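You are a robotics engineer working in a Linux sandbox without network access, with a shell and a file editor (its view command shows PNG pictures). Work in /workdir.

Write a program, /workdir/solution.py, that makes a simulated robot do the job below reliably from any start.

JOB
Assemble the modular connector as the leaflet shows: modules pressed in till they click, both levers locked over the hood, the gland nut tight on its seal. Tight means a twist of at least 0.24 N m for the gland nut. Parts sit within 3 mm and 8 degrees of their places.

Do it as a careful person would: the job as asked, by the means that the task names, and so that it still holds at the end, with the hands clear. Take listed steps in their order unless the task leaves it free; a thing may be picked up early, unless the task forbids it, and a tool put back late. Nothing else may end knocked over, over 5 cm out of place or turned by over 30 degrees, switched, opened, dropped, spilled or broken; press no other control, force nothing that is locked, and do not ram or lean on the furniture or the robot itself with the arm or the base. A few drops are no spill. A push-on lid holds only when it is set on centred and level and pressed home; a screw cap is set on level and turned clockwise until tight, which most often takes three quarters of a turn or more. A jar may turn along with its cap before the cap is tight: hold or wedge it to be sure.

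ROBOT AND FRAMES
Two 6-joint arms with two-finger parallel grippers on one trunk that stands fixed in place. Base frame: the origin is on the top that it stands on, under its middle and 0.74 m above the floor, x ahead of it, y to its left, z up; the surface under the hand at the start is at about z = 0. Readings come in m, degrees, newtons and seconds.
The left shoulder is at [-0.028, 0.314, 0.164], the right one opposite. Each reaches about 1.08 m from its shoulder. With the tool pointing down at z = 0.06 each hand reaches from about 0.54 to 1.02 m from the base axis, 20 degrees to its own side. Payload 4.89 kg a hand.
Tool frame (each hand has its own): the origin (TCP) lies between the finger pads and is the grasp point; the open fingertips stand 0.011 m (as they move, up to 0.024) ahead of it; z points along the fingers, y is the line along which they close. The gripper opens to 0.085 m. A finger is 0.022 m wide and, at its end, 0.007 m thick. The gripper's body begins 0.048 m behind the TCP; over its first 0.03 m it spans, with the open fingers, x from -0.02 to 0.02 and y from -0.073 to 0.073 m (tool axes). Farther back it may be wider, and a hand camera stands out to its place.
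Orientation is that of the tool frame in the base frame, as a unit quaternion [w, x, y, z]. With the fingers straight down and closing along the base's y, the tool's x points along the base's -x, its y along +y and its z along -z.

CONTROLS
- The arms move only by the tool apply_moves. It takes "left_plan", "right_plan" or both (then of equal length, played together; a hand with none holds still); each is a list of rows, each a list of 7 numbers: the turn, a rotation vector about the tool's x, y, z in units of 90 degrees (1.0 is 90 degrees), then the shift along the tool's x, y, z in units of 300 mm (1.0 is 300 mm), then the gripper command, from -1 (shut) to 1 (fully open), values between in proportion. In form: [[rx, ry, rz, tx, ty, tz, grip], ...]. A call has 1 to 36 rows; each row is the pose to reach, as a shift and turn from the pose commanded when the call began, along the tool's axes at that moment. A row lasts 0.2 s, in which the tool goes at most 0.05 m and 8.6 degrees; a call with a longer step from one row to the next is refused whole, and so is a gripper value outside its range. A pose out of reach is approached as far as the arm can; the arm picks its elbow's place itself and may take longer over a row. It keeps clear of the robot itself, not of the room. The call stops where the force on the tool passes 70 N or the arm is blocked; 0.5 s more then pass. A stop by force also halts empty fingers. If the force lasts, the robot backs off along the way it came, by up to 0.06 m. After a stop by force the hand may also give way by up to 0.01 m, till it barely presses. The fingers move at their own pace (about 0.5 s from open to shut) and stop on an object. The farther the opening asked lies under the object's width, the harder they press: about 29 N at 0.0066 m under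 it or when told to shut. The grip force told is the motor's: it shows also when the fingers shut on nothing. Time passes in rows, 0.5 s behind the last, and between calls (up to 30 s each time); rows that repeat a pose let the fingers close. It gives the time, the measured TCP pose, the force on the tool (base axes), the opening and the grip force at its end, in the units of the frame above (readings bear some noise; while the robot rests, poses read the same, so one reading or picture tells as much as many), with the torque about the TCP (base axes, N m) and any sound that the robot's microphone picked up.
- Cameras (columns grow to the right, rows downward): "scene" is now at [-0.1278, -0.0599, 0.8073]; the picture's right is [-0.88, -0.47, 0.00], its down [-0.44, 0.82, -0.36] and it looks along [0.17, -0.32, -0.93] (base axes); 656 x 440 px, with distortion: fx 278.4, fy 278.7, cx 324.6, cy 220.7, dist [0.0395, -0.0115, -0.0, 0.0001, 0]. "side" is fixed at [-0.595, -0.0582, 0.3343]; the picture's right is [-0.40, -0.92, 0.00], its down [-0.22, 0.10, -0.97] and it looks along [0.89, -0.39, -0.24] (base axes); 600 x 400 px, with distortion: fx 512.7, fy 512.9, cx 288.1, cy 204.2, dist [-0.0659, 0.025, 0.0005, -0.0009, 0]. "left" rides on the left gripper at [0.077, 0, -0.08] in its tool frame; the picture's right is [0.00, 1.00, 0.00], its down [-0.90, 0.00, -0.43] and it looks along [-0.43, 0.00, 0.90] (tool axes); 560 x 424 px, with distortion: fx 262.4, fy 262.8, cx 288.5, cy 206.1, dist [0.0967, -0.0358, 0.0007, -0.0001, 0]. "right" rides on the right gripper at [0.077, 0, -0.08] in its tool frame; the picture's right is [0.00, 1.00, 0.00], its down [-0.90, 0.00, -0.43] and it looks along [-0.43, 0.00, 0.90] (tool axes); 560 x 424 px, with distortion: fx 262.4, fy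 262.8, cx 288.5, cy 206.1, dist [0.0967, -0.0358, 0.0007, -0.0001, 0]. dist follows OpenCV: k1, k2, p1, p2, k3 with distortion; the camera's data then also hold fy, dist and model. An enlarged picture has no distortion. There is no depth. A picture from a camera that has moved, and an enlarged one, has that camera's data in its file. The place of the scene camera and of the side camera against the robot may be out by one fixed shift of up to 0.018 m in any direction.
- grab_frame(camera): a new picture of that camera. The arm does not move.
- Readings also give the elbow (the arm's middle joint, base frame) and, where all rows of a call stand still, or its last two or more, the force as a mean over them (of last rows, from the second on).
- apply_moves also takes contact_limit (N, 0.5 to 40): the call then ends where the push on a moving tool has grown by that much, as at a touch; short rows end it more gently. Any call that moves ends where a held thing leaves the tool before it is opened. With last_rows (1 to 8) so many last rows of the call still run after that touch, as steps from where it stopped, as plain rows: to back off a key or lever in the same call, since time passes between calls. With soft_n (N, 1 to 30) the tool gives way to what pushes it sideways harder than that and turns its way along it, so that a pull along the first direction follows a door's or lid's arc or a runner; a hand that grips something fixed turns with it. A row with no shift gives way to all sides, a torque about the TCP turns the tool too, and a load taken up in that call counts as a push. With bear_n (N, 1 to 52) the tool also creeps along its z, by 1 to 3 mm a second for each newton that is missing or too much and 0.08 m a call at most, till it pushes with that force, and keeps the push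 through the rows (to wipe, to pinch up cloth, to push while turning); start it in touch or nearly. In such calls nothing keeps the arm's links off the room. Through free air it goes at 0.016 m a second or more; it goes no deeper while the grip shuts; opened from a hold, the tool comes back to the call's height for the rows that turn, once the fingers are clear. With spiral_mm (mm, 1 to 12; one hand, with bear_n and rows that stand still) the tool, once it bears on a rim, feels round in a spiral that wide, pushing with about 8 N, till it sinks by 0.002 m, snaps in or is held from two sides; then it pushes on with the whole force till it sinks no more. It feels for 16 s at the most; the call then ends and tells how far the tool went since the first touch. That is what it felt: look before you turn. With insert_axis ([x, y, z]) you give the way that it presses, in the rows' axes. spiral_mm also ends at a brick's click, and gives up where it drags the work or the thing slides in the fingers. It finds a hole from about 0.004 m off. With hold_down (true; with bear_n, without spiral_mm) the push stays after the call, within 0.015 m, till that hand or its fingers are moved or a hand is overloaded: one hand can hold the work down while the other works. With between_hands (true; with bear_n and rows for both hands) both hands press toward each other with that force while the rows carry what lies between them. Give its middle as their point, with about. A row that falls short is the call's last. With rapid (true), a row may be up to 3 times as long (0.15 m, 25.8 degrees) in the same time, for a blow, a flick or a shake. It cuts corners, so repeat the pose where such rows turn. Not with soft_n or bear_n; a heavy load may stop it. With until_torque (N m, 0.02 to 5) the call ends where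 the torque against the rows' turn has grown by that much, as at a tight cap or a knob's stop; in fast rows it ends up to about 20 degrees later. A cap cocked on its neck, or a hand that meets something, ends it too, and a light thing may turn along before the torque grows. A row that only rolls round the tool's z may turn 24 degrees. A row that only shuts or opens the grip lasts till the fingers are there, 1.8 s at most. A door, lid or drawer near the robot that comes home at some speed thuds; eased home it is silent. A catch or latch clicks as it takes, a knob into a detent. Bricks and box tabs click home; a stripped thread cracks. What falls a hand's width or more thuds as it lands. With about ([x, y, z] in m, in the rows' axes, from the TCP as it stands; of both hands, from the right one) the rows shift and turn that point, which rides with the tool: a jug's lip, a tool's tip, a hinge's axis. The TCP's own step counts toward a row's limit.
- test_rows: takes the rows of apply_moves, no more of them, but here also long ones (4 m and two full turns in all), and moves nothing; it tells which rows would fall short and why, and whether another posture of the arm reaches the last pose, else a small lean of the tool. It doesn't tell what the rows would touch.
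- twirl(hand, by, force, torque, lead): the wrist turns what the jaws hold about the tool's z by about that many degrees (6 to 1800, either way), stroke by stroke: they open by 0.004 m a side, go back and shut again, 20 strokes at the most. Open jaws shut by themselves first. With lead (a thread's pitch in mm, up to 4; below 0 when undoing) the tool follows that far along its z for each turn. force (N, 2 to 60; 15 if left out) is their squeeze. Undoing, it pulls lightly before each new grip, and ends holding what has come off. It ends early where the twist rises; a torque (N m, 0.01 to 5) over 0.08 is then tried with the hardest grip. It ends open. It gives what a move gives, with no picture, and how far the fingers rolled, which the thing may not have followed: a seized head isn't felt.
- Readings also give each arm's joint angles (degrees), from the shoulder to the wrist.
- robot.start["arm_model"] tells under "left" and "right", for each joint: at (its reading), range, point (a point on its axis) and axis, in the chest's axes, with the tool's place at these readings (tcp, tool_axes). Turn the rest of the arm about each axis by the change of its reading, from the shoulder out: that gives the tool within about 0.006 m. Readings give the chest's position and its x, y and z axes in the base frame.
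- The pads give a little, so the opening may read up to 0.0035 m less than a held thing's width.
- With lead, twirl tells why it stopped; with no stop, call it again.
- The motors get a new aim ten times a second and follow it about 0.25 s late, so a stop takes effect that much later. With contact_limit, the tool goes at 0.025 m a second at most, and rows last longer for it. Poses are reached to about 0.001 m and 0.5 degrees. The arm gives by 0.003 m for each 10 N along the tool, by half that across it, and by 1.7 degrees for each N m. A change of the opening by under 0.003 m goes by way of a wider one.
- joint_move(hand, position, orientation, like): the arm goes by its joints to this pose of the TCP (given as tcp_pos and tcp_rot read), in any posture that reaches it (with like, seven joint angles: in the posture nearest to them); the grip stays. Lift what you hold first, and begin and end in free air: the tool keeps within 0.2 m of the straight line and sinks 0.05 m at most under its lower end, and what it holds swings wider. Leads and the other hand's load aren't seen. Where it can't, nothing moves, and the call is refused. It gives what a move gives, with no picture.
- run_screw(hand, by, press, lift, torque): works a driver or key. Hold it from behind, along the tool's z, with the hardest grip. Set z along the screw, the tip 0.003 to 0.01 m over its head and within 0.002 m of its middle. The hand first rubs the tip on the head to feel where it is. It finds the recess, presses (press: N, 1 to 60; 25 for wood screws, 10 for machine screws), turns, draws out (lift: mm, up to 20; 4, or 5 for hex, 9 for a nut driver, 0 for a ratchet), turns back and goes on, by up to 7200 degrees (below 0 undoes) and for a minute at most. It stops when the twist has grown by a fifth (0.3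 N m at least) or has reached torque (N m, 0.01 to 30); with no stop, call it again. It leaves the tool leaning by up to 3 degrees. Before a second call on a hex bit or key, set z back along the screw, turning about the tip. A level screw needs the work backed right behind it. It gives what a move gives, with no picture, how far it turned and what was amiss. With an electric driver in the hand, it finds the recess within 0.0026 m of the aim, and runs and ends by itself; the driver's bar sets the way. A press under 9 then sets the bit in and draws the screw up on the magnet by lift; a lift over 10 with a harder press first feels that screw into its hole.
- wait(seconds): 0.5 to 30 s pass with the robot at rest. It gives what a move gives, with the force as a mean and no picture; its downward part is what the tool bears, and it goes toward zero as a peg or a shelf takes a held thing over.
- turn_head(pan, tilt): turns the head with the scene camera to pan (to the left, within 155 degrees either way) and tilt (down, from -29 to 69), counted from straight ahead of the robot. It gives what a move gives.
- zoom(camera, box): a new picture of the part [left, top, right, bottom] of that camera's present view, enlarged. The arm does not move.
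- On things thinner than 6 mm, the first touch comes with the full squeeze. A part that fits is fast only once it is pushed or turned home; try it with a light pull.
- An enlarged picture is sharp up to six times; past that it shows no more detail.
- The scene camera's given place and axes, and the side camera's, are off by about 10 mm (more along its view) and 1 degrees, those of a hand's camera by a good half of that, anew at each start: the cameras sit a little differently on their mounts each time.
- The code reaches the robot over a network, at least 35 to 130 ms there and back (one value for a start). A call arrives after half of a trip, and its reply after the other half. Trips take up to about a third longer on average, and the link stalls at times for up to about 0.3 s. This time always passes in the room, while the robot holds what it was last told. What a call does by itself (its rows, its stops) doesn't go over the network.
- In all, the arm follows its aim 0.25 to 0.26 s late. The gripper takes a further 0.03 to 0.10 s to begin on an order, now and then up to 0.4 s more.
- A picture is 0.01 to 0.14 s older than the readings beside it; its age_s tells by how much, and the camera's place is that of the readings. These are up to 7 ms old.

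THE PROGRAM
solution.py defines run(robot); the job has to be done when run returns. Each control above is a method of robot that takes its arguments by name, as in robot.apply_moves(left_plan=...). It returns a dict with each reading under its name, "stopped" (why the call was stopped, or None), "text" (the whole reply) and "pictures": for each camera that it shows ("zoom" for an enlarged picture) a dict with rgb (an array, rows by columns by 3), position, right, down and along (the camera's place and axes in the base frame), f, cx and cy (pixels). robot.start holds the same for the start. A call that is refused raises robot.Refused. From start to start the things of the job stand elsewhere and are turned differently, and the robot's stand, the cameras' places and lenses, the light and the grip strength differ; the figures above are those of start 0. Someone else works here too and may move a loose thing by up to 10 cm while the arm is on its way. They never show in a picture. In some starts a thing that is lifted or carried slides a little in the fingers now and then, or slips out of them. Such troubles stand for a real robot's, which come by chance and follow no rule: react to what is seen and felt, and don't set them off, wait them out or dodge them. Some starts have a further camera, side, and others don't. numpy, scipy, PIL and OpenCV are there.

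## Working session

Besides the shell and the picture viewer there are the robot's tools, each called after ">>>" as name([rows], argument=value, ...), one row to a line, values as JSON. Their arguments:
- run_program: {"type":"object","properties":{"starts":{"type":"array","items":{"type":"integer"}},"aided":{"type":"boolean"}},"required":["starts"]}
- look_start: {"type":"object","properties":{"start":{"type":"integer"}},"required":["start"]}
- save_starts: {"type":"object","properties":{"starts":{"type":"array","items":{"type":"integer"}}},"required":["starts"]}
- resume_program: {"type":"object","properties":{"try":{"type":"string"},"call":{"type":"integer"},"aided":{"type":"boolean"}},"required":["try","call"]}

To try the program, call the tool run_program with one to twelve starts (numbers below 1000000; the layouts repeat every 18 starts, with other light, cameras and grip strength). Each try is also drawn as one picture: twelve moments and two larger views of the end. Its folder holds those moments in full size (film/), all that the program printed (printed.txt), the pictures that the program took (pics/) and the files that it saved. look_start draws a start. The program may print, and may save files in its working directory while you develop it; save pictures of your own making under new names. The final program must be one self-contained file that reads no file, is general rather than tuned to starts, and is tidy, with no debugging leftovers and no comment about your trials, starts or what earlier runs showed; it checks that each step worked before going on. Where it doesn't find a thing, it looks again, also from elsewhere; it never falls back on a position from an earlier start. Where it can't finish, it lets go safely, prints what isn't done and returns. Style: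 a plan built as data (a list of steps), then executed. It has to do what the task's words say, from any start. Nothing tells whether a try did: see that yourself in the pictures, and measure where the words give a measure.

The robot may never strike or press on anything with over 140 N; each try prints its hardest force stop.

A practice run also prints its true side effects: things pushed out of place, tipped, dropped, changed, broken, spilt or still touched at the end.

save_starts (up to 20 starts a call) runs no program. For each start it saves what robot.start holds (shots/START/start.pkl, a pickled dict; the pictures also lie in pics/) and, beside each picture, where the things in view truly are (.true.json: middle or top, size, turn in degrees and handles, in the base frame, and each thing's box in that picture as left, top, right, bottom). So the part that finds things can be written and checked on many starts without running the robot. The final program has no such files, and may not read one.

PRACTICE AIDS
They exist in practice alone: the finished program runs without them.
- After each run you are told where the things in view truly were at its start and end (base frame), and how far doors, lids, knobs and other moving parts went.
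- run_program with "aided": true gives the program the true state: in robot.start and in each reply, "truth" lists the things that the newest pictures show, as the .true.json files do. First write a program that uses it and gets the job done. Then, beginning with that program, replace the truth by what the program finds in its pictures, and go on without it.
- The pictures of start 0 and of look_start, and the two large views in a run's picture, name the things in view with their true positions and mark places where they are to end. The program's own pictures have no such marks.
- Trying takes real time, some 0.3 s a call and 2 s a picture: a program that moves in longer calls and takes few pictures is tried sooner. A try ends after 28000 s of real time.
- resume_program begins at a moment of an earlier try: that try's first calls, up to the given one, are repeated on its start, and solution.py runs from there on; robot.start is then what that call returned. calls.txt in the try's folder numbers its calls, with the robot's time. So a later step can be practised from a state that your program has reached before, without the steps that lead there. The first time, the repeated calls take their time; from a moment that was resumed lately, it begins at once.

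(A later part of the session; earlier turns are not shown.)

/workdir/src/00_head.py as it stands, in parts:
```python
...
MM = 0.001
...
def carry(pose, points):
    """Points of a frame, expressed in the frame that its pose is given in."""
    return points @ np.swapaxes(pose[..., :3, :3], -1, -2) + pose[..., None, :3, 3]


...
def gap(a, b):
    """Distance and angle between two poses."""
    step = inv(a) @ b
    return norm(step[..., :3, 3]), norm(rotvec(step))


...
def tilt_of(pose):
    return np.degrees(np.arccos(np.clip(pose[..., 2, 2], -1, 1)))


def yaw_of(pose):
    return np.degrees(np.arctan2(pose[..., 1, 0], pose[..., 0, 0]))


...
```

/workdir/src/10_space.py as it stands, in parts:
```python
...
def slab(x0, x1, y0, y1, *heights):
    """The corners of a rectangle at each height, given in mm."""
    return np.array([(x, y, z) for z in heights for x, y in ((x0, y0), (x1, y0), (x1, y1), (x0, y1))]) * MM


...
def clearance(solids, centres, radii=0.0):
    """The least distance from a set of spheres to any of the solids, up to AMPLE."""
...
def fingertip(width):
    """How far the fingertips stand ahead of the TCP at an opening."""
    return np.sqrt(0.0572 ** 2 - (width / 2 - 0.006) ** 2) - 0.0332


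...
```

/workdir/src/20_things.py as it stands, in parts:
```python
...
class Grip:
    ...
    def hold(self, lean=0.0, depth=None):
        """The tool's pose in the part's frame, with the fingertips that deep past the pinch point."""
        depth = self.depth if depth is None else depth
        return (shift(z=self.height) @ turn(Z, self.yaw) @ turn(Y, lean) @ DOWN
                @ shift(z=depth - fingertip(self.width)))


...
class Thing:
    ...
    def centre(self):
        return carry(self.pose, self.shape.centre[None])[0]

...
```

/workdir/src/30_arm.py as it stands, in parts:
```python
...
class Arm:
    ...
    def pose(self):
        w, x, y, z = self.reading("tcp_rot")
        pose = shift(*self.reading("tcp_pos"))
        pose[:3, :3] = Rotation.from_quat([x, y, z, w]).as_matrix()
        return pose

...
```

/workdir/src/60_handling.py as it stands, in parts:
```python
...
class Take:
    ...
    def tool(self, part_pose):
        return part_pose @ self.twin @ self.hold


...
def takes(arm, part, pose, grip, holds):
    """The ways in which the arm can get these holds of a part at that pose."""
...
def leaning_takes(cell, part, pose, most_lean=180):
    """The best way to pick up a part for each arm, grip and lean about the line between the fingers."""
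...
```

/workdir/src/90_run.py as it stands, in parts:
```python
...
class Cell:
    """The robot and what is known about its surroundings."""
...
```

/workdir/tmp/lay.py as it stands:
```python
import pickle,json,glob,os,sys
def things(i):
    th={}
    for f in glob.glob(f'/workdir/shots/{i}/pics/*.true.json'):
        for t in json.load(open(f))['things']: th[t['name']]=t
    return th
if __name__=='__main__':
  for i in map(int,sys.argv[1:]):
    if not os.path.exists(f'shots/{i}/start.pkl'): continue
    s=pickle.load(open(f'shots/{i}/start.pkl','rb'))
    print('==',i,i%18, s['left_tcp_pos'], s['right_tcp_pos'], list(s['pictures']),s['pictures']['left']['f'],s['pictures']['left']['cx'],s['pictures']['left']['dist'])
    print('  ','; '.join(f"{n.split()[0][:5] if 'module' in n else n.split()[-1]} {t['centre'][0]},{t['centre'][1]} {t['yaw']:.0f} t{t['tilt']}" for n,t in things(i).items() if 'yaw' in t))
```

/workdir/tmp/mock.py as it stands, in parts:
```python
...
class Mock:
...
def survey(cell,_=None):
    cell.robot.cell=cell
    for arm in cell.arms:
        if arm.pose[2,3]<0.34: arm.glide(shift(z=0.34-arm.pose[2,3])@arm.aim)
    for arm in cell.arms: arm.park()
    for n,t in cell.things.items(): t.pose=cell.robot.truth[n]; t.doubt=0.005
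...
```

```bash
cd /workdir && cat src/40_vision.py src/50_looking.py
```

```text
# ---------------------------------------------------------------- pictures, and fitting shapes to them

HAND_MOUNT = shift(0.077, 0, -0.08) @ turn(Y, -25.466) @ turn(Z, 90)
ON_TABLE = np.array([30, 30, 0, 0, 0, 30])      # how far a fit may move a pose, as in nudge
ANYHOW = np.array([30, 30, 30, 30, 30, 30])
MOUNT_ERROR = np.array([6, 6, 6, 1, 1, 1])


def ramp(values, low, high):
    return np.clip((values - low) / (high - low), 0, 1)


def pixels_of(image, places):
    """The image's nearest pixel at each place."""
    columns = np.rint(places[..., 0]).clip(0, image.shape[1] - 1).astype(int)
    return image[np.rint(places[..., 1]).clip(0, image.shape[0] - 1).astype(int), columns]


class Camera:
    def __init__(self, name, picture):
        self.name, self.f = name, picture["f"]
        self.centre, self.size = np.array([picture["cx"], picture["cy"]]), np.array(picture["rgb"].shape[1::-1])
        self.error, self.calibrated = np.zeros(6), False
        self.table_hue = np.array([-0.29, 0.22], np.float32)

    def box(self, point, zoom):
        """The part of the picture to enlarge so as to see a point, given in the camera's frame."""
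        half = self.size / 2 / zoom
        middle = np.clip(self.centre + self.f * point[:2] / point[2], half, self.size - half)
        return np.r_[middle - half, middle + half].round(1).tolist()


class View:
    """A picture without distortion, and where it was taken from."""

    def __init__(self, camera, nominal_pose, picture):
        self.camera, self.nominal_pose = camera, nominal_pose
        self.rgb, self.f, self.centre = picture["rgb"], picture["f"], np.array([picture["cx"], picture["cy"]]) - 0.5
        smooth = cv2.GaussianBlur(self.rgb.astype(np.float32), (0, 0), 0.9)
        self.light = smooth.max(2)
        self.slope = self.strongest_slope(16 * np.sqrt(smooth))
        self.tints = self.colour_maps(np.log(smooth + 8))
        self.cover = np.full(self.light.shape, 9, np.float32)     # the depth of what is known to be in the way

    @staticmethod
    def strongest_slope(image):
        slopes = np.stack([cv2.Scharr(image, -1, 1, 0), cv2.Scharr(image, -1, 0, 1)], -1) / 32
        return np.take_along_axis(slopes, (slopes ** 2).sum(-1).argmax(2)[..., None, None], 2)[:, :, 0]

    def colour_maps(self, logs):
        """How well each pixel has each colour; the table's blue serves as the white balance."""
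        hues = logs[..., [0, 2]] - logs[..., [1]]
        for spread in (0.18, 0.1, 0.06):
            table = hues[::4, ::4][norm(hues[::4, ::4] - self.camera.table_hue) < spread]
            if len(table) > self.light.size / 100:
                self.camera.table_hue = np.median(table, 0).clip([-0.42, 0.12], [-0.17, 0.36]).astype(np.float32)
        red, blue = np.moveaxis(hues - self.camera.table_hue, -1, 0)
        warmth, purple = red - blue, red + blue
        span = float(self.camera.table_hue[1] - self.camera.table_hue[0])
        tints = {"blue": ramp(blue, 0.1, 0.22) * ramp(-warmth, 0.15, 0.35),
                 "green": ramp(-purple, 0.3, 0.6) * ramp(-red, -0.15, 0.0),
                 "red": ramp(purple, 0.3, 0.6) * ramp(red, 0.4, 0.6),
                 "orange": ramp(warmth, 0.85, 1.2) * ramp(-purple, -0.45, -0.25) * ramp(red, 0.4, 0.5),
                 "yellow": ramp(warmth, 0.7, 0.95) * ramp(-red, -0.55, -0.45) * ramp(red, 0.1, 0.2),
                 "table": ramp(-np.hypot(red, blue), -0.16, -0.1)}
        vivid = np.maximum(ramp(abs(purple), 0.25, 0.4), ramp(warmth - span, 0.4, 0.6))
        return dict(tints, grey=ramp(warmth / span, 0.2, 0.5) * (1 - vivid))

    @property
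    def pose(self):
        return self.nominal_pose @ nudge(self.camera.error)

    def project(self, points):
        """Pixel places of points in the camera's frame."""
        return points[..., :2] / np.maximum(points[..., 2:], 0.01) * self.f + self.centre

    def shows(self, points):
        places = self.project(points)
        inside = (places[..., 0] > 2) & (places[..., 0] < self.light.shape[1] - 3)
        inside &= (places[..., 1] > 2) & (places[..., 1] < self.light.shape[0] - 3)
        return inside & (pixels_of(self.cover, places) > points[..., 2])

    def hide_behind(self, outlines, margin):
        """Mark what lies behind these convex sets of points as not to be seen."""
        self.cover[:] = 9
        to_camera = inv(self.pose)
        for points in sorted((carry(to_camera, points) for points in outlines), key=lambda p: -p[:, 2].mean()):
            if points[:, 2].min() > 0.03:
                depth = float(points[:, 2].mean())
                hull = cv2.convexHull(self.project(points).round().astype(np.int32))
                cv2.fillConvexPoly(self.cover, hull, depth)
                cv2.polylines(self.cover, [hull], True, depth, int(2 * margin * self.f / depth) + 1)

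    def share(self, points, colour, counted=True):
        """The share of the points in sight that have the colour, and the share that is in sight."""
        seen = self.shows(points) & counted
        tint = pixels_of(self.tints[colour], self.project(points))
        total = np.broadcast_to(counted, seen.shape).sum(-1)
        return (tint * seen).sum(-1) / seen.sum(-1).clip(1), seen.sum(-1) / total.clip(1)


def colour_score(view, thing, poses, margin):
    """How well a patch of the thing's colour fills its silhouette, and no more, at each pose."""
    shape, seen_as = thing.shape, inv(view.pose) @ poses
    score, in_sight = view.share(carry(seen_as, shape.core), thing.colour)
    if len(shape.label):
        score = (score + view.share(carry(seen_as, shape.label), "yellow")[0]) / 2
    score *= ramp(in_sight, 0.2, 0.6)
    hopeful = np.flatnonzero(score > 0.55)
    spill = np.ones(len(poses))
    for batch in np.array_split(hopeful, len(hopeful) // 2000 + 1):
        points, outward, on_outline, _ = shape.hull_edges.seen_from(inv(seen_as[batch])[:, None, :3, 3])
        around, in_sight = view.share(carry(seen_as[batch], points + margin * outward), thing.colour, on_outline)
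        spill[batch] = 1 - (1 - around) * ramp(in_sight, 0, 0.6)
    return score - 0.6 * spill


@dataclass
class Match:
    """Points on a shape's edges, and the edges in a picture that go with them."""
    view: View
    points: np.ndarray
    places: np.ndarray
    normals: np.ndarray
    weights: np.ndarray
    misses: np.ndarray
    marked: np.ndarray


def match_edges(view, thing, pose, reach):
    """For each edge point in sight, the best edge in the picture within reach across it."""
    shape, seen_as = thing.shape, inv(view.pose) @ pose
    eye = inv(seen_as)[:3, 3]
    points, outward, on_outline, on_crease = shape.edges.seen_from(eye)
    kept = np.flatnonzero((on_outline | on_crease) & view.shows(carry(seen_as, points)))
    for body in shape.solids + shape.clutter:
        kept = kept[~body.hides(points[kept], eye)]
    if len(kept) < 12:
        return None
    points = points[kept]
    places, ahead, outside = view.project(carry(seen_as, points + MM * np.stack(
        [0 * points, shape.edges.along[kept], outward[kept]])))
    normals = unit(ahead - places)[:, ::-1] * [1, -1]
    normals *= np.where((normals * (outside - places)).sum(1) < 0, -1, 1)[:, None]
    reach = max(reach * view.f / norm(eye - shape.centre), 2)
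    steps = np.linspace(-reach, reach, 2 * int(reach * 1.5) + 3)
    lines = places[:, None] + normals[:, None] * steps[:, None]
    slopes = cv2.remap(view.slope, lines.astype(np.float32), None, cv2.INTER_CUBIC)
    across = abs((slopes * normals[:, None]).sum(-1))
    merit = ramp(across, 0.8, 2) * across / (across + 3) * ramp(across / (norm(slopes) + 1e-6), 0.8, 0.93)
    merit *= view.shows(np.dstack([(lines - view.centre) / view.f, np.ones(merit.shape)])
                        * carry(seen_as, points)[:, None, 2:])
    merit[:, 1:-1] *= (across[:, 1:-1] >= across[:, 2:]) & (across[:, 1:-1] > across[:, :-2])
    inner, outer = (pixels_of(view.tints[thing.colour], lines + side * normals[:, None]) for side in (-2.5, 2.5))
    liking = merit * (1 + 1.5 * on_outline[kept, None] * (inner - outer).clip(0)) * np.exp(-(steps / reach) ** 2)
    rows, best = np.arange(len(kept)), liking[:, 1:-1].argmax(1) + 1
    before, peak, after = (across[rows, best + k] for k in (-1, 0, 1))
    between = (0.5 * (after - before) / np.maximum(2 * peak - before - after, 1e-6)).clip(-0.5, 0.5)
    misses = steps[best] + between * (steps[1] - steps[0])
    return Match(view, points, places + normals * misses[:, None], normals, merit[rows, best], misses,
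                 shape.edges.marked[kept])


def fit(views, thing, pose, freedom, reach=0.004, axes=None, first_poses=None):
    """Move a pose until the thing's edges lie on those in the pictures.

    With a first pose for each view, the camera's mounting error is fitted along with it.
    """
    camera = views[0].camera
    frame = shift(*carry(pose, thing.shape.centre[None])[0]) if axes is None else axes
    spread = np.r_[freedom, MOUNT_ERROR * bool(first_poses)]
    state, local = np.r_[np.zeros(6), camera.error], inv(frame) @ pose
    for shrink in (1, 0.8, 0.55, 0.35, 0.25):
        poses = first_poses if first_poses and shrink == 1 else [pose] * len(views)
        matches = [m for v, p in zip(views, poses) if (m := match_edges(v, thing, p, reach * shrink))]
        for _ in range(4 if first_poses else 2) if matches else ():
            probes = state + 0.01 * np.eye(13, 12, -1)
            misses = np.hstack([
                ((m.view.project(carry(inv(m.view.nominal_pose @ nudge(probes[:, 6:])) @ frame @ nudge(probes[:, :6])
                                       @ local, m.points)) - m.places) * m.normals).sum(-1) for m in matches])
            weights = np.concatenate([m.weights for m in matches])
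            scale = max(0.5, 1.5 * np.median(np.r_[abs(misses[0])[weights > 0], 0]))
            weights = weights / (scale ** 2 + misses[0] ** 2)
            jacobian = (misses[1:] - misses[0]) / 0.01 * spread[:, None]
            pull = jacobian * weights @ misses[0] + state / np.where(spread > 0, spread, np.inf)
            state = state - spread * np.linalg.solve(jacobian * weights @ jacobian.T + np.eye(12), pull)
        pose, camera.error = frame @ nudge(state[:6]) @ local, state[6:]
    return pose


def edge_score(view, thing, pose, marks_only=False):
    """The share of the thing's edges in sight that the picture bears out."""
    match = match_edges(view, thing, pose, 0.001)
    if match is None:
        return 0.0
    tolerance = max(1.2, 0.0006 * view.f / gap(view.pose, pose)[0])
    borne_out = (ramp(match.weights, 0, 0.25) * (abs(match.misses) < tolerance))[match.marked | (not marks_only)]
    return borne_out.sum() / max(len(borne_out), 8)


def quality(views, thing, pose):
    return np.mean([0.6 * edge_score(view, thing, pose) + 0.4 * colour_score(view, thing, pose[None], 0.003)[0].clip(0)
                    for view in views])


def search(view, thing, places, heights=(0,), count=5, freedom=ON_TABLE):
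    """The likeliest poses of a thing that rests at one of the places, as (quality, pose), the best first."""
    shape = thing.shape
    step = shape.step
    found = []
    for rest, height in itertools.product(shape.rests, heights):
        rest = shape.laid(rest @ shift(*-shape.centre))
        middles = np.c_[places, np.full(len(places), height + carry(rest, shape.centre[None])[0, 2])]
        spots = places[view.share(carry(inv(view.pose), middles[:, None] + ring(6, 0, sides=4)), thing.colour)[0] > 0.4]
        span = 360 / len(shape.twins) if tilt_of(rest) % 180 == 0 else 360
        yaws = np.linspace(0, span, int(np.ceil(np.radians(span) * shape.radius / step / 1.5)), endpoint=False)
        poses = (shift(*spots.T, height)[:, None] @ turn(Z, yaws) @ rest).reshape(-1, 4, 4)
        scores = colour_score(view, thing, poses, step)
        for _ in range(count):
            if len(scores) and scores.max() > 0.15:
                best = poses[scores.argmax()]
                found.append((scores.max(), best))
                alike = np.min([abs(poses - best @ twin)[:, :3, :3].max((1, 2)) for twin in shape.twins], 0) < 0.35
                scores[alike & (norm((poses - best)[:, :3, 3]) < 3 * step)] = 0
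    poses = [fit([view], thing, pose, freedom, 1.3 * step) for _, pose in sorted(found, key=lambda f: -f[0])[:2 * count]]
    return sorted(((quality([view], thing, pose), pose) for pose in poses), key=lambda f: -f[0])


def places_around(middle, distance, step):
    offsets = np.arange(-(distance // step), distance // step + 1) * step
    grid = np.stack(np.meshgrid(offsets, offsets), -1).reshape(-1, 2)
    return middle[:2] + grid[norm(grid) <= distance]


# ---------------------------------------------------------------- looking for things

def robot_spheres(cell):
    groups = []
    for arm in cell.arms:
        fingers = finger_spheres(arm.width)
        groups += arm.chain.links(arm.stance) + [(carry(arm.pose, fingers[:, :3]), fingers[:, 3])]
    return joined(groups)


def robot_outlines(cell):
    """The robot as convex sets of points."""
    outlines = [body.corners for body in MAST[:2]]
    outlines.append(np.vstack([ring(19, 100), ring(19, 700) - 0.122 * X]))
    for arm in cell.arms:
        for centres, radii in arm.chain.links(arm.stance):
            outlines += [np.maximum(centre + radius * BEVELS, [-9, -9, 0]) for centre, radius in zip(centres, radii)]
        for side in arm.pose @ HALF_TURNS @ shift(0, arm.width / 2, fingertip(arm.width)):
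            outlines += [carry(side, slab(-11, 11, 0, 7.5, 0, -37.5)),
                         carry(side, np.vstack([slab(-11, 11, 7, 14, -20), slab(-19, 19, 2, 31, -42, -65)]))]
    return outlines


def mask_for(cell, view, thing, margin=0.001):
    """Keep the robot and the other things out of what the view is asked about this thing."""
    others = [body.corners for other in cell.things.values() if other is not thing and other.pose is not None
              for body in other.solids() if body.corners[:, 2].max() > 0.02]
    loads = [carry(arm.pose @ inv(arm.hold), arm.load.shape.corners)
             for arm in cell.arms if arm.load not in (None, thing)]
    view.hide_behind(view.robot + others + loads, margin)
    return view


def hand_view(cell, arm, middle, radius):
    """A picture from the hand's camera, enlarged to hold a ball of that radius."""
    nominal_pose = arm.pose @ HAND_MOUNT
    point = carry(inv(nominal_pose), middle[None])[0]
    zoom = np.clip(arm.camera.size[1] / 2 / (arm.camera.f * radius / point[2]), 1, 5)
    picture = cell.robot.zoom(camera=arm.name, box=arm.camera.box(point, zoom))["pictures"]["zoom"]
    view = View(arm.camera, nominal_pose, picture)
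    view.robot = robot_outlines(cell)
    return view


def scene_view(cell):
    """The whole bench from the head's camera, pieced together from enlarged pictures."""
    cell.call("turn_head", pan=0, tilt=69)
    camera, zoom = cell.camera, 2.6
    low, high = camera.centre - camera.f * np.array([0.92, 0.46]), camera.centre + camera.f * np.array([0.92, 0.7])
    low, high = np.maximum(low, 0), np.minimum(high, camera.size)
    tile = camera.size * ((high - low) / camera.size).max() * 0.52
    f, centre, size = camera.f * zoom, (camera.centre - low) * zoom, ((high - low) * zoom).astype(int)
    total, weight = 0, 1e-6
    for corner in itertools.product(*zip(low, high - tile)):
        picture = cell.robot.zoom(camera="scene", box=np.r_[corner, corner + tile].round(1).tolist())["pictures"]["zoom"]
        scale = f / picture["f"]
        warp = np.c_[scale * np.eye(2), centre - 0.5 - scale * np.array([picture["cx"] - 0.5, picture["cy"] - 0.5])]
        fade = np.outer(*(np.bartlett(n + 2)[1:-1] for n in picture["rgb"].shape[:2]))
        total = total + cv2.warpAffine(picture["rgb"] * fade[..., None], warp, tuple(size))
        weight = weight + cv2.warpAffine(fade, warp, tuple(size))[..., None]
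    pose = shift(*picture["position"])
    pose[:3, :3] = Rotation.from_matrix(np.c_[picture["right"], picture["down"], picture["along"]]).as_matrix()
    view = View(camera, pose, {"rgb": total / weight, "f": f, "cx": centre[0], "cy": centre[1]})
    view.robot = robot_outlines(cell)
    return view


def viewpoints(cell, arm, middle, radius, ignore, earlier=(), slant=25):
    """Tool poses from which the camera has a clear sight of a place, the best first."""
    nearest = 0.17 + 0.6 * radius
    yaws, leans, backs = (grid.ravel() for grid in np.meshgrid(np.arange(0, 360, 20), [5, 25, 45], [0, 0.07, 0.18]))
    eyes = shift(*middle) @ turn(Z, yaws) @ turn(X, 180 + leans) @ shift(z=-nearest - backs)
    tools = eyes @ inv(HAND_MOUNT)
    stances = arm.chain.stance(tools)
    usable = arm.room(stances, OPEN, travelling=True) > LEEWAY
    eyes, tools, stances = eyes[usable], tools[usable], stances[usable]
    if not len(tools):
        return tools
    shares = np.linspace(0.1, 0.9, 12)
    cone = middle + shares[:, None] * (eyes[:, None, :3, 3] - middle), min(radius, 0.04) * (1 - shares)
    sight = np.min([clearance(cell.solids(ignore) + MAST, *cone), spacing(*cone, *joined(arm.chain.links(stances)[:4])),
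                    spacing(*cone, *joined(arm.other.chain.links(arm.other.stance)))], 0)
    costs = arm.effort(tools) + abs(leans[usable] - slant) / 60 + 3 * backs[usable] + 80 * (0.003 - sight).clip(0)
    for view in earlier:
        costs += 1.5 * ramp(-gap(view.pose, eyes)[1], -100, 0) + ramp(eyes[:, :3, 2] @ view.pose[:3, 2], 0.8, 1)
    return tools[np.argsort(costs)]


def look_at(cell, arm, middle, radius, ignore=(), earlier=(), slant=25):
    """Bring the hand's camera to a new side of a place and take a picture; None if it can't get there."""
    arm.other.park()
    for tool in viewpoints(cell, arm, middle, radius, ignore, earlier, slant)[:6]:
        if arm.can_follow(tool[None], OPEN):
            arm.opening = OPEN
            arm.travel(tool)
            return hand_view(cell, arm, middle, radius)
    return None


def clear_the_view(cell):
    for arm in cell.arms:
        if cell.things["leaflet"].pose is None and arm.pose[2, 3] < 0.33:
            arm.glide(shift(z=0.34 - arm.pose[2, 3]) @ arm.aim)
    for arm in sorted(cell.arms, key=lambda arm: arm.stance[0]):
        arm.park()
```

```bash
cd /workdir && cat src/60_handling.py src/70_steps.py src/90_run.py
```

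```text
# ---------------------------------------------------------------- taking and moving parts

@dataclass
class Take:
    """One way to pick up a part."""
    cost: float
    arm: Arm
    grip: Grip
    twin: np.ndarray
    hold: np.ndarray
    opening: float
    room: float
    goal: np.ndarray = None     # where the part goes: its seat, or its pose on the table

    def tool(self, part_pose):
        return part_pose @ self.twin @ self.hold


def crowding(room):
    return np.clip(1 - room / 0.025, 0, 1)


def takes(arm, part, pose, grip, holds):
    """The ways in which the arm can get these holds of a part at that pose."""
    twins = part.shape.twins
    tools = (pose @ twins)[:, None] @ holds
    tilts = 180 - tilt_of(tools)
    pairs = np.argwhere((tilts < 66) & (abs(tools[..., 2, 1]) < abs(tools[..., 2, 1]).min() + 0.15))
    tools, tilts = tools[tuple(pairs.T)], tilts[tuple(pairs.T)]
    found = []
    for margin, cost in ((0.024, 0), (0.011, 0.6)) if len(pairs) else ():
        room = arm.room_for(tools, grip.width + margin, [part])
        costs = cost + crowding(room) + (tilts / 60) ** 2 + arm.effort(tools)
        found += [Take(costs[k], arm, grip, twins[i], holds[j], grip.width + margin, room[k])
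                  for k, (i, j) in enumerate(pairs) if room[k] > 0]
    return found


def direct_takes(cell, part, pose):
    """The ways to bring a part from that pose straight to its seat, the best first."""
    grip = part.shape.grips[0]
    flips = HALF_TURNS if len(part.seats) == 1 else HALF_TURNS[:1]
    found = []
    for arm, hold in itertools.product(cell.arms, shift(x=part.aside) @ flips @ grip.hold()):
        tools = cell.housing.pose @ part.seats @ hold
        room = arm.room_for(tools, grip.width + 0.016, cell.assembly + [part])
        room[arm.chain.stance(tools)[:, 1] < 0.28] = -1
        if room.max() > 0:
            for take in takes(arm, part, pose, grip, hold[None]):
                take.cost += 2 * crowding(room.max())
                take.goal, take.room = part.seats[room.argmax()], min(take.room, room.max() + 0.012)
                found.append(take)
    return sorted(found, key=lambda take: take.cost)


def leaning_takes(cell, part, pose, most_lean=180):
    """The best way to pick up a part for each arm, grip and lean about the line between the fingers."""
    found = []
    body = LINK_SPHERES[4]
    for (rank, grip), lean in itertools.product(enumerate(part.shape.grips), range(-most_lean, most_lean + 1, 10)):
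        holds = grip.hold(lean, grip.depth - np.array([0, 2, 4, 7]) * MM)
        pads = slab(-9, 9, 0, 0, 0, -5) + fingertip(grip.width) * Z
        bite = -clearance(part.shape.solids, carry(holds, np.vstack([pads, pads * Z])))
        holds = holds[(bite > 0.0045) & (clearance(part.shape.solids, carry(holds, body[:, :3]), body[:, 3]) > 0.005)]
        for arm in cell.arms if len(holds) else ():
            options = takes(arm, part, pose, grip, holds)
            for take in options:
                take.cost += 0.3 * rank + 150 * gap(take.hold, grip.hold(lean))[0]
            found += sorted(options, key=lambda take: take.cost)[:1]
    return found


def free_spots(cell, part):
    """Clear places on the table, among the things that stand on it, the handiest first."""
    known = [thing.centre[:2] for thing in cell.things.values() if thing.pose is not None and thing.name != "leaflet"]
    feet = [arm.chain.base[:2] + corner[:2] for arm in cell.arms for corner in ring(75, 0)]
    table = ConvexHull([*known, *feet, *carry(cell.housing.pose, HOUSING.corners)[:, :2]]).equations
    spots = np.array([(x, y, 0.01) for x in np.arange(-0.2, 0.6, 0.015) for y in np.arange(-0.6, 0.6, 0.015)])
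    spots = spots[(spots[:, :2] @ table[:, :2].T + table[:, 2]).max(1) < -0.015]
    bases = [solid(ring(110, 0, 200)).at(shift(*arm.chain.base[:2])) for arm in cell.arms]
    room = clearance(cell.solids([part]) + MAST + bases, spots[:, None], norm(part.shape.corners[:, :2]).max())
    costs = 0.5 * norm(spots - cell.housing.centre) + norm(spots - [0.25, 0, 0]) - 8 * room.clip(0, 0.05)
    chosen = []
    for k in np.argsort(costs):
        if room[k] > 0.015 and len(chosen) < 12 and all(norm(spots[k] - spot) > 0.05 for spot in chosen):
            chosen.append(spots[k])
    return [shift(x, y) for x, y, _ in chosen]


def moving_takes(cell, part):
    """Ways to set a part down where it can be fitted from, or at least be stood up from."""
    options = []
    for take, tumble in itertools.product(leaning_takes(cell, part, part.pose), (0, 90, -90)):
        rest = part.shape.laid(turn(take.hold[:3, 1], tumble))
        tilt = 180 - tilt_of(rest @ take.hold)
        if tilt < 66:
            options.append((take.cost + (tilt / 60) ** 2 + abs(tumble) / 30, tumble, rest, take))
    spots = free_spots(cell, part)

    def places(take, rest):
        for spot in spots:
            goals = spot @ turn(Z, np.arange(0, 360, 20)) @ rest
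            room = take.arm.room_for(goals @ take.hold, take.opening, [part])
            yield from goals[[k for k in np.argsort(-room)[:3] if room[k] > 0.008]]

    def handy(goal, tumble):
        onward = leaning_takes(cell, part, goal, 50) if tumble else direct_takes(cell, part, goal)
        return any(take.room > 0.012 for take in onward)

    for _, tumble, rest, take in sorted(options, key=lambda option: option[0]):
        if agreed(take.arm, take.tool(part.pose), take.opening):
            for take.goal in places(take, rest):
                if handy(take.goal, tumble) and agreed(take.arm, take.goal @ take.hold, take.opening):
                    yield take


def agreed(arm, tool, opening):
    arm.other.park()
    return arm.can_follow(way_in(tool), opening)


def choose_take(cell, part):
    """The best way to go on with a part, and whether it leads straight to the seat."""
    for take in direct_takes(cell, part, part.pose)[:12]:
        if (agreed(take.arm, take.tool(part.pose), take.opening)
                and agreed(take.arm, cell.housing.pose @ take.goal @ take.hold, take.grip.width + 0.016)):
            return take, True
    for take in moving_takes(cell, part):
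        return take, False
    raise Setback(f"the {part.name} cannot be reached")


def pick(cell, part, take):
    arm = take.arm
    arm.opening = take.opening
    arm.travel(way_in(take.tool(part.pose))[0])
    confirm(cell, arm, part)
    way = way_in(take.tool(part.pose))
    arm.glide(way[1])
    if arm.glide(way[3], way[4], contact_limit=6):
        raise Setback(f"the fingers met something on the way to the {part.name}")
    arm.set_opening(0)
    if not -0.005 < arm.width - take.grip.width < 0.002:
        arm.set_opening(take.opening)
        raise Setback(f"the fingers did not close squarely on the {part.name}")
    arm.load, arm.hold, part.pose = part, take.hold, None
    arm.rise()


def set_down(cell, part, take):
    arm = take.arm
    arm.travel(way_in(take.goal @ arm.hold)[0])
    check_load(cell, arm)
    way = way_in(take.goal @ arm.hold)
    arm.glide(way[3], shift(z=-0.002) @ way[4], contact_limit=3)
    pose = arm.pose @ inv(arm.hold)
    if gap(pose, take.goal)[0] > 0.008:
        raise Setback(f"the {part.name} met something above the table")
    arm.release(take.opening - take.grip.width)
    part.pose, part.doubt = pose, 0.005
    arm.rise()


def bring_in_reach(cell, part):
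    """Move and stand up a part until it can go straight to its seat; returns that way to take it."""
    for _ in range(5):
        inspect(cell, part)
        take, direct = choose_take(cell, part)
        if direct:
            return take
        pick(cell, part, take)
        set_down(cell, part, take)
    raise Setback(f"the {part.name} could not be brought within reach")


def fetch(cell, part):
    """Bring a part over its seat. Returns the arm that holds it and the seat's pose."""
    take = bring_in_reach(cell, part)
    arm = take.arm
    pick(cell, part, take)
    arm.travel(way_in(cell.housing.pose @ take.goal @ arm.hold)[0])
    confirm(cell, arm, cell.housing)
    check_load(cell, arm)
    return arm, cell.housing.pose @ take.goal


# ---------------------------------------------------------------- the steps of the job

def height_over(arm, seat):
    """How far the held part stands above its seat."""
    return (inv(seat) @ arm.pose @ inv(arm.hold))[2, 3]


def leave_fitted(cell, arm, part, seat):
    arm.release()
    part.pose, part.doubt, part.fitted = seat, 0.0, inv(cell.housing.pose) @ seat


def prepare(cell, name):
    part = cell.things[name]
    if tilt_of(part.pose) > 30 or not direct_takes(cell, part, part.pose):
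        bring_in_reach(cell, part)


def insert_module(cell, name):
    part = cell.things[name]
    arm, seat = fetch(cell, part)
    tool = seat @ arm.hold
    arm.glide(shift(z=0.048) @ tool)
    if arm.glide(shift(z=0.025) @ tool, contact_limit=6):
        raise Setback(f"the {name} met something above its slot")
    arm.bear(25, 14)
    if height_over(arm, seat) > 0.017:
        raise Setback(f"the {name} did not enter its slot")
    leave_fitted(cell, arm, part, seat)
    arm.glide(shift(z=0.024) @ tool)


def press_home(cell, name):
    """Push on the module's top with shut fingers; its height then tells that it has clicked in."""
    part = cell.things[name]
    arm = cell.working_arm
    tools = part.pose @ shift(x=part.aside) @ HALF_TURNS @ Grip(0, 0, 0.042, 0).hold()
    tool = tools[gap(arm.pose, tools)[1].argmin()]
    if gap(arm.pose, tool)[0] > 0.03:
        arm.travel(way_in(tool)[0])
    arm.set_opening(0)
    arm.glide(shift(z=0.003) @ tool)
    arm.bear(30, 8)
    proud = (arm.pose - tool)[2, 3]
    arm.rise()
    if abs(proud) > 0.002:
        raise Setback(f"the {name} stands {proud / MM:.1f} mm proud")


def fit_hood(cell, name):
    part = cell.things[name]
    arm, seat = fetch(cell, part)
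    tool = seat @ arm.hold
    arm.glide(shift(z=0.032) @ tool)
    arm.glide(tool, contact_limit=5)
    arm.bear(10, 4)
    if height_over(arm, seat) > 0.003:
        raise Setback("the hood did not go down on the housing")
    leave_fitted(cell, arm, part, seat)
    arm.rise()


def lever_stroke(roll):
    """Tool poses, in the housing's frame, in which shut fingers lift a lever's handle along its arc.

    The track, in mm, is that of the fingertips' inner edge. The tool leans outward so as to wedge
    under the handle, and may roll to one side to keep the arm clear.
    """
    track = [(84, 90), (84, 65), (84, 40), (82, 19), (78, 19), (76, 19.5)]
    for angle in np.arange(4, 51, 3):
        overlap, bearing = 7 - 0.06 * angle, np.radians(2.5 + angle)
        track.append((30.9 + 46 * np.cos(bearing) - 0.26 * overlap, 23.2 + 46 * np.sin(bearing) - 0.97 * overlap))
    x, z = np.array(track + [(56, 56), (53, 56)]).T * MM
    lean = np.minimum(7.5 * np.arange(len(x)), 15)
    return shift(x, 0, z + 0.1 * MM * abs(roll)) @ turn(Y, lean) @ turn(X, roll) @ shift(0.011, 0, fingertip(0)) @ DOWN


def lock_lever(cell, side):
    options = []
    for arm, roll, flip in itertools.product(cell.arms, range(-30, 31, 10), HALF_TURNS):
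        stroke = HALF_TURNS[side] @ lever_stroke(roll) @ flip
        room = arm.room_along(cell.housing.pose @ stroke, 0, cell.assembly)
        if room > 0:
            options.append((crowding(room) + abs(roll) / 30 + arm.effort(cell.housing.pose @ stroke[0]), arm, stroke))
    for _, arm, stroke in sorted(options, key=lambda option: option[0]):
        arm.other.park()
        if arm.can_follow(cell.housing.pose @ stroke[::3], 0):
            break
    else:
        raise Setback("a lever cannot be reached")
    arm.opening = 0
    arm.travel(cell.housing.pose @ stroke[0])
    confirm(cell, arm, cell.housing)
    stroke = cell.housing.pose @ stroke
    arm.glide(stroke[2])
    if arm.glide(stroke[3], contact_limit=6):
        raise Setback("the fingers met something beside the lever")
    stopped = arm.play(stroke[4:], contact_limit=7)
    left = gap(arm.pose, stroke[-1])[0]
    arm.glide(stroke[1], stroke[0])
    if not stopped or not 0.002 < left < 0.007:
        raise Setback("the lever did not stop in its locked place")


def fit_seal(cell, name):
    part = cell.things[name]
    arm, seat = fetch(cell, part)
    tool = seat @ arm.hold
    arm.glide(shift(z=0.017) @ tool)
    arm.glide(shift(z=0.004) @ tool, contact_limit=3)
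    if height_over(arm, seat) > 0.008:
        raise Setback("the seal did not enter the gland")
    leave_fitted(cell, arm, part, seat)
    arm.rise()


def free_turn(cell, arm, tool, sign):
    """How far the open hand can turn one way about its axis."""
    angles = np.arange(0, 340, 10)
    stances = arm.chain.stance(tool @ turn(Z, sign * angles))
    stances[:, 5] = np.unwrap(stances[:, 5], period=360)
    blocked = np.flatnonzero(arm.room(stances, 0.046, cell.assembly) < 0.008)
    return angles[max(blocked[0] - 1, 0)] if len(blocked) else angles[-1]


def start_nut(cell, name):
    part = cell.things[name]
    arm, seat = fetch(cell, part)
    tool = seat @ arm.hold
    arm.glide(shift(z=0.02) @ tool)
    arm.glide(shift(z=0.002) @ tool, contact_limit=3)
    arm.bear(5, 6)
    if height_over(arm, seat) > 0.003:
        raise Setback("the nut did not sink onto its thread")
    leave_fitted(cell, arm, part, seat)


def tighten_nut(cell, name):
    part = cell.things[name]
    arm = cell.working_arm
    tool = part.pose @ NUT.grips[0].hold()
    back, forth = -free_turn(cell, arm, tool, -1), free_turn(cell, arm, tool, 1)
    angle, turned, stopped = 0, 0, None
    while turned < 1800 and not stopped:
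        begin = angle - (angle - back) // 60 * 60
        level = shift(z=-0.0015 * min(turned / 360, 3)) @ tool
        arm.set_opening(0.046)
        arm.glide(level @ turn(Z, angle))
        arm.play(level @ turn(Z, angle + (begin - angle) * eased((angle - begin) / 8)))
        arm.set_opening(0)
        stopped = arm.play(level @ turn(Z, np.arange(begin, forth + 1, 5)), bear_n=5, until_torque=0.3)
        angle, turned = forth, turned + forth - begin
    twist = 0
    for _ in range(12):
        arm.play(arm.aim @ turn(Z, [1, 2, 3, 3, 3]))
        twist = arm.reading("moment")[2]
        if twist > 0.38:
            break
    arm.set_opening(0.046)
    arm.rise()
    if twist < 0.3:
        raise Setback("the nut did not become tight")


# ---------------------------------------------------------------- the plan and its execution

class Cell:
    """The robot and what is known about its surroundings."""

    def __init__(self, robot):
        self.robot, self.readings = robot, dict(robot.start)
        self.things = things_of_the_job()
        self.housing = self.things["housing"]
        self.arms = [Arm(self, "left"), Arm(self, "right")]
        self.camera = Camera("scene", self.readings["pictures"]["scene"])

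    def call(self, control, **arguments):
        reply = getattr(self.robot, control)(**arguments)
        self.readings.update(reply)
        return reply

    @property
    def assembly(self):
        return [self.housing] + [thing for thing in self.things.values() if thing.fitted is not None]

    @property
    def working_arm(self):
        return min(self.arms, key=lambda arm: gap(arm.pose, self.housing.pose)[0])

    def solids(self, ignore=()):
        return [body for thing in self.things.values() if thing.pose is not None and thing not in ignore
                for body in thing.solids()]


def make_plan():
    """The job as a list of steps: what the step achieves, its action and the action's argument."""
    modules = ["grey module", "orange module", "green module", "blue module"]
    plan = [("all things found", survey, None)]
    plan += [(f"{name} within reach", prepare, name) for name in modules + ["hood", "seal", "nut"]]
    for name in modules:
        plan += [(f"{name} in its slot", insert_module, name), (f"{name} clicked home", press_home, name)]
    plan += [("hood on the housing", fit_hood, "hood"),
             ("first lever locked", lock_lever, 0),
             ("second lever locked", lock_lever, 1),
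             ("seal in the gland", fit_seal, "seal"),
             ("nut on its thread", start_nut, "nut"),
             ("nut tight", tighten_nut, "nut")]
    return plan


def run(robot):
    cell = Cell(robot)
    plan = make_plan()
    for outcome, action, argument in plan:
        print(outcome)
        action(cell, argument)
```

```bash
cd /workdir && cat dev/dev.py dev/collect.py tmp/lib.py tmp/mock.py tmp/all.sh tmp/mont.py
```

```text
import sys, pickle, time, traceback
sys.stdout = open('log.txt', 'w', buffering=1)
np.set_printoptions(suppress=True, precision=3, linewidth=170)
NAMES = {'connector housing':'housing','connector hood':'hood','gland seal':'seal','gland nut':'nut','grey power module':'grey module','orange signal module':'orange module','green data module':'green module','blue air module':'blue module','leaflet':'leaflet','module board':'board'}
class Spy:
    def __init__(s, r):
        s.r, s.start, s.Refused, s.truth, s.n, s.t0, s.last = r, r.start, r.Refused, {}, 0, time.time(), dict(r.start); s.note(r.start)
    def note(s, rep):
        for t in rep.get('truth') or []: s.truth[NAMES.get(t['name'], t['name'])] = t
    def __getattr__(s, k):
        def f(**a):
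            rep = getattr(s.r, k)(**a); s.n += 1; s.note(rep); s.last.update(rep)
            o = {k: v for k, v in a.items() if 'plan' not in k}
            if k == 'test_rows' and 'short' in rep['text']: print('   #', s.n, 'TEST', rep['text'][:200])
            if k == 'apply_moves' and (o or rep['stopped'] or rep.get('heard')):
                h = 'left' if 'left_plan' in a else 'right'
                print('   #', s.n, h[0], o, rep[h+'_tcp_pos'], 'F', rep[h+'_contact_force'], 'M', rep[h+'_moment'], 'w', rep[h+'_grip_width'], rep[h+'_finger_force'], (rep['stopped'] or '')[:45], rep.get('heard') or '')
            return rep
        return f
def true_pose(t):
    if t['tilt'] > 45: return shift(*t['centre']) @ turn(Z, t['yaw']) @ turn(Y, 90) @ shift(z=-0.021)
    return shift(*t['centre'][:2], t['foot_top_z'][0]) @ turn(Z, t['yaw'])
def dump(cell, v, tag):
    n = '%03d_%s' % (cell.robot.n, tag.replace(' module', '')); v.tag = n
    cv2.imwrite(n + '.png', np.rint(v.rgb[:, :, ::-1]).astype(np.uint8))
    pickle.dump(dict(cam=v.camera.name, nominal=v.nominal_pose, f=v.f, cx=v.centre[0]+.5, cy=v.centre[1]+.5, truth=dict(cell.robot.truth), error=v.camera.error, hue=v.camera.table_hue,
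        things={n: (t.pose, t.doubt, t.fitted) for n, t in cell.things.items()}, loads=[(a.load and a.load.name, a.hold) for a in cell.arms],
        read={k: x for k, x in cell.readings.items() if k not in ('pictures', 'text', 'truth')}), open(n + '.pkl', 'wb'))
def run(robot):
    cell = Cell(Spy(robot)); clear_the_view(cell); dump(cell, scene_view(cell), 'scene')
    def sync():
        for n, t in cell.things.items():
            if n in cell.robot.truth: t.pose, t.doubt = true_pose(cell.robot.truth[n]), 0.005
    sync(); h = cell.housing
    arms = sorted(cell.arms, key=lambda a: -norm(a.chain.base[:2] - h.centre[:2])); done = set()
    for arm in arms:
        vs = []
        for k in range(4):
            v = look_at(cell, arm, h.centre, 0.13, [h], vs)
            if v: vs.append(v); dump(cell, v, 'housing')
        for n, t in cell.things.items():
            sync()
            if t.pose is None or not t.shape.grips or n in done: continue
            if arm is arms[0] and not any(k.arm is arm for k in leaning_takes(cell, t, t.pose)): continue
            vs = []; done.add(n)
            for k in range(2):
                v = look_at(cell, arm, t.centre, t.shape.radius + 0.03, [t], vs, 45 if tilt_of(t.pose) > 45 else 25)
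                if v: vs.append(v); dump(cell, v, n)
    print(time.time() - cell.robot.t0, done)
import glob as _g, pickle, json, sys, os
for _f in sorted(_g.glob('/workdir/src/*.py')): exec(compile(open(_f).read(),_f,'exec'))
def rpose(r,h):
    qq=r[h+'_tcp_rot']; M=shift(*r[h+'_tcp_pos']); M[:3,:3]=Rotation.from_quat(list(qq[1:])+list(qq[:1])).as_matrix(); return M
START0=pickle.load(open('/workdir/shots/0/start.pkl','rb'))
CH={h:Chain(START0['arm_model'][h],START0['chest position']) for h in('left','right')}
def grid(out,ims,cols):
    H,W=ims[0].shape[:2]; ims=[cv2.resize(i,(W,H),interpolation=cv2.INTER_AREA) for i in ims]
    while len(ims)%cols: ims.append(ims[0]*0)
    cv2.imwrite('/workdir/tmp/'+out+'.jpg',np.vstack([np.hstack(ims[i:i+cols]) for i in range(0,len(ims),cols)]),[1,90])
import lib,time
from lib import *
import lay
NAMES={'connector housing':'housing','connector hood':'hood','gland seal':'seal','gland nut':'nut','grey power module':'grey module','orange signal module':'orange module','green data module':'green module','blue air module':'blue module','leaflet':'leaflet','module board':'board'}
def layout(i):
    th={}
    for k in sorted(map(int,os.listdir('/workdir/shots')),reverse=True):
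        if k%18==i: th.update(lay.things(k))
    out={}
    for n,t in th.items():
        if n not in NAMES: continue
        P=shift(*t['centre'][:2],t['foot_top_z'][0])@turn(Z,t['yaw'])
        if t['tilt']>45: P=shift(*t['centre'])@turn(Z,t['yaw'])@(turn(Y,90) if t['centre'][2]<0.01 else turn(X,90))@shift(z=-0.021)
        out[NAMES[n]]=P
    out.setdefault('leaflet',shift(-0.166,-0.05)@turn(Z,89)); out.setdefault('board',out['housing']@shift(-0.3 if i in(0,7,9) else -0.22,-0.05 if i in(0,7,9) else 0)); out.setdefault('seal',shift(0.1,0.05))
    return out
class Mock:
    class Refused(Exception): pass
    def __init__(s,i,truth=None):
        s.start=pickle.load(open(f'/workdir/shots/{i if i!=13 else 31}/start.pkl','rb')); s.truth=truth or layout(i)
        s.T={h:rpose(s.start,h) for h in CH}; s.w={h:0.085 for h in CH}; s.t=0; s.calls=0; s.held=None; s.picks=[]; s.turned=0
    def reply(s,stopped=None):
        r={'stopped':stopped,'t':s.t,'text':''}
        for h,T in s.T.items():
            q=Rotation.from_matrix(T[:3,:3]).as_quat(); r.update({h+'_tcp_pos':T[:3,3].tolist(),h+'_tcp_rot':[q[3],*q[:3]],h+'_grip_width':s.w[h],h+'_contact_force':[0,0,0],h+'_moment':[0,0,0.4]})
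        return r
    def test_rows(s,**k): return {'text':'every row is in reach'}
    def wait(s,**k): return s.reply()
    def apply_moves(s,left_plan=None,right_plan=None,**k):
        h='left' if left_plan else 'right'; rows=np.array(left_plan or right_plan); assert 1<=len(rows)<=36
        P=np.concatenate([s.T[h][None],s.T[h]@nudge(np.c_[rows[:,3:6]*300,rows[:,:3]*90])]); d,a=gap(P[:-1],P[1:])
        assert d.max()<=0.05 and (a.max()<=8.6 or a.max()<=24 and abs(rows[:,[0,1,3,4,5]]).max()<1e-6),(d.max(),a.max())
        s.T[h]=P[-1]; s.t+=0.2*len(rows)+0.7; s.calls+=1; w=(rows[-1,6]+1)*0.0425; st=None
        if k.get('contact_limit')==7: s.T[h]=blend(P[-2],P[-1],-0.5); st='force'
        if k.get('bear_n') in(25,30): s.T[h]=shift(z=-0.025 if k['bear_n']==25 else -0.003)@s.T[h]
        if 'until_torque' in k:
            s.turned+=a.sum(); st='torque' if s.turned>1100 else None
        if s.held and s.held[0]==h:
            s.truth[s.held[1]]=s.T[h]@s.held[2]
            if w>0.001: s.held=None; s.w[h]=w
        else:
            if w<0.001 and s.w[h]>0.001:
                tip=carry(s.T[h],np.array([[x,0,0.021] for x in(-0.01,0,0.01)]))
                for n,t in s.cell.things.items():
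                    if t.shape.grips and (t.fitted is None or n=='nut') and clearance([b.at(s.truth[n]) for b in t.shape.solids],tip)<0.0:
                        rel=inv(s.T[h])@s.truth[n]; s.held=(h,n,rel); w=np.ptp(carry(rel,next(b for b in t.shape.solids if b.at(s.truth[n]).distance(tip).min()<0).corners)[:,1]); s.picks.append(f'{h[0]}:{n.split()[0]}@{180-tilt_of(s.T[h]):.0f}' if t.fitted is None else '.')
            s.w[h]=w
        return s.reply(st)
def survey(cell,_=None):
    cell.robot.cell=cell
    for arm in cell.arms:
        if arm.pose[2,3]<0.34: arm.glide(shift(z=0.34-arm.pose[2,3])@arm.aim)
    for arm in cell.arms: arm.park()
    for n,t in cell.things.items(): t.pose=cell.robot.truth[n]; t.doubt=0.005
def inspect(cell,part,*a): part.pose=cell.robot.truth[part.name]; part.doubt=0.001
lib.survey=survey; lib.inspect=inspect; lib.confirm=lambda *a:None; lib.check_load=lambda *a:None; lib.print=lambda *a:None
if __name__=='__main__':
  for i in map(int,sys.argv[1:]):
    m=Mock(i); t=time.time()
    try: run(m); e='ok'
    except Setback as x: e=x
    print(i,e,f'cpu {time.time()-t:.0f} sim {m.t:.0f} calls {m.calls}',' '.join(m.picks),flush=True)
OMP_NUM_THREADS=1 timeout 550 python3 mock.py $(seq 0 8) > m1.txt 2>&1 & OMP_NUM_THREADS=1 timeout 550 python3 mock.py $(seq 9 17) > m2.txt 2>&1; wait; cat m1.txt m2.txt
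import sys,cv2,numpy as np,os
# mont.py out cols scale files...
out,cols,sc=sys.argv[1],int(sys.argv[2]),float(sys.argv[3])
ims=[]
for f in sys.argv[4:]:
    im=cv2.imread(f)
    if not ims: H,W=int(im.shape[0]*sc),int(im.shape[1]*sc)
    im=cv2.resize(im,(W,H),interpolation=cv2.INTER_AREA)
    g=float(os.environ.get('GAMMA',1)); im=(255*(im/255.)**g).astype(np.uint8)
    cv2.putText(im,os.path.basename(f)[:-4],(4,14),0,0.45,(0,255,255),1); ims.append(im)
while len(ims)%cols: ims.append(ims[0]*0)
cv2.imwrite('/workdir/tmp/'+out+'.jpg',np.vstack([np.hstack(ims[i:i+cols]) for i in range(0,len(ims),cols)]),[1,90])
```

```bash
cd /workdir && sed -i 's/turn(X, 180 + leans)/turn(X, 180 - leans)/' src/50_looking.py && python3 - <<'E'
import re
p='src/60_handling.py'; s=open(p).read()
old=s[s.index("        holds = grip.hold(lean, grip.depth - np"):s.index("def free_spots")]
new='''        holds = grip.hold(lean, grip.depth + np.array([5, 2.5, 0, -2, -4, -7]) * MM)
        pads = slab(-9, 9, 0, 0, 0, -5) + fingertip(grip.width) * Z
        bite = -clearance(part.shape.solids, carry(holds, np.vstack([pads, pads * Z])))
        holds = holds[(bite > 0.004) & (clearance(part.shape.solids, carry(holds, body[:, :3]), body[:, 3]) > 0.005)]
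        for arm in cell.arms if len(holds) else ():
            options = takes(arm, part, pose, grip, holds)
            for take in options:
                take.cost += 0.3 * rank + 100 * gap(take.hold, holds[0])[0]
            found += sorted(options, key=lambda take: take.cost)[:1]
    return found


'''
open(p,'w').write(s.replace(old,new))
E
cd tmp && cat > d4.py <<'E'
from mock import *
m=Mock(15); cell=Cell(m); survey(cell)
for n,t in cell.things.items(): print(n,t.centre.round(3),tilt_of(t.pose).round(),yaw_of(t.pose).round(), t.pose[:3,2].round(2))
p=cell.things['blue module']; p.doubt=0.001
for k in leaning_takes(cell,p,p.pose): print(k.arm.name,k.grip.width,round(k.cost,2),round(k.room,3),k.opening,(180-tilt_of(k.tool(p.pose))).round(), (180-tilt_of(k.hold)).round())
E
python3 d4.py; python3 mock.py 15
```

```text
leaflet [-0.166 -0.05   0.132] 0.0 89.0 [0. 0. 1.]
housing [0.114 0.188 0.027] 0.0 94.0 [0. 0. 1.]
board [ 0.258 -0.025  0.009] 0.0 85.0 [0. 0. 1.]
hood [0.249 0.31  0.037] 0.0 -7.0 [0. 0. 1.]
blue module [0.283 0.086 0.007] 90.0 -11.0 [ 0.98 -0.19  0.  ]
green module [-0.014  0.117  0.021] 0.0 122.0 [0. 0. 1.]
orange module [ 0.19  -0.154  0.021] 0.0 -179.0 [0. 0. 1.]
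grey module [0.253 0.145 0.021] 0.0 -83.0 [0. 0. 1.]
seal [0.237 0.219 0.01 ] 0.0 78.0 [0. 0. 1.]
nut [-0.057  0.214  0.011] 0.0 55.0 [0. 0. 1.]
15 the blue module cannot be reached cpu 1 sim 66 calls 17 l:green@0
```

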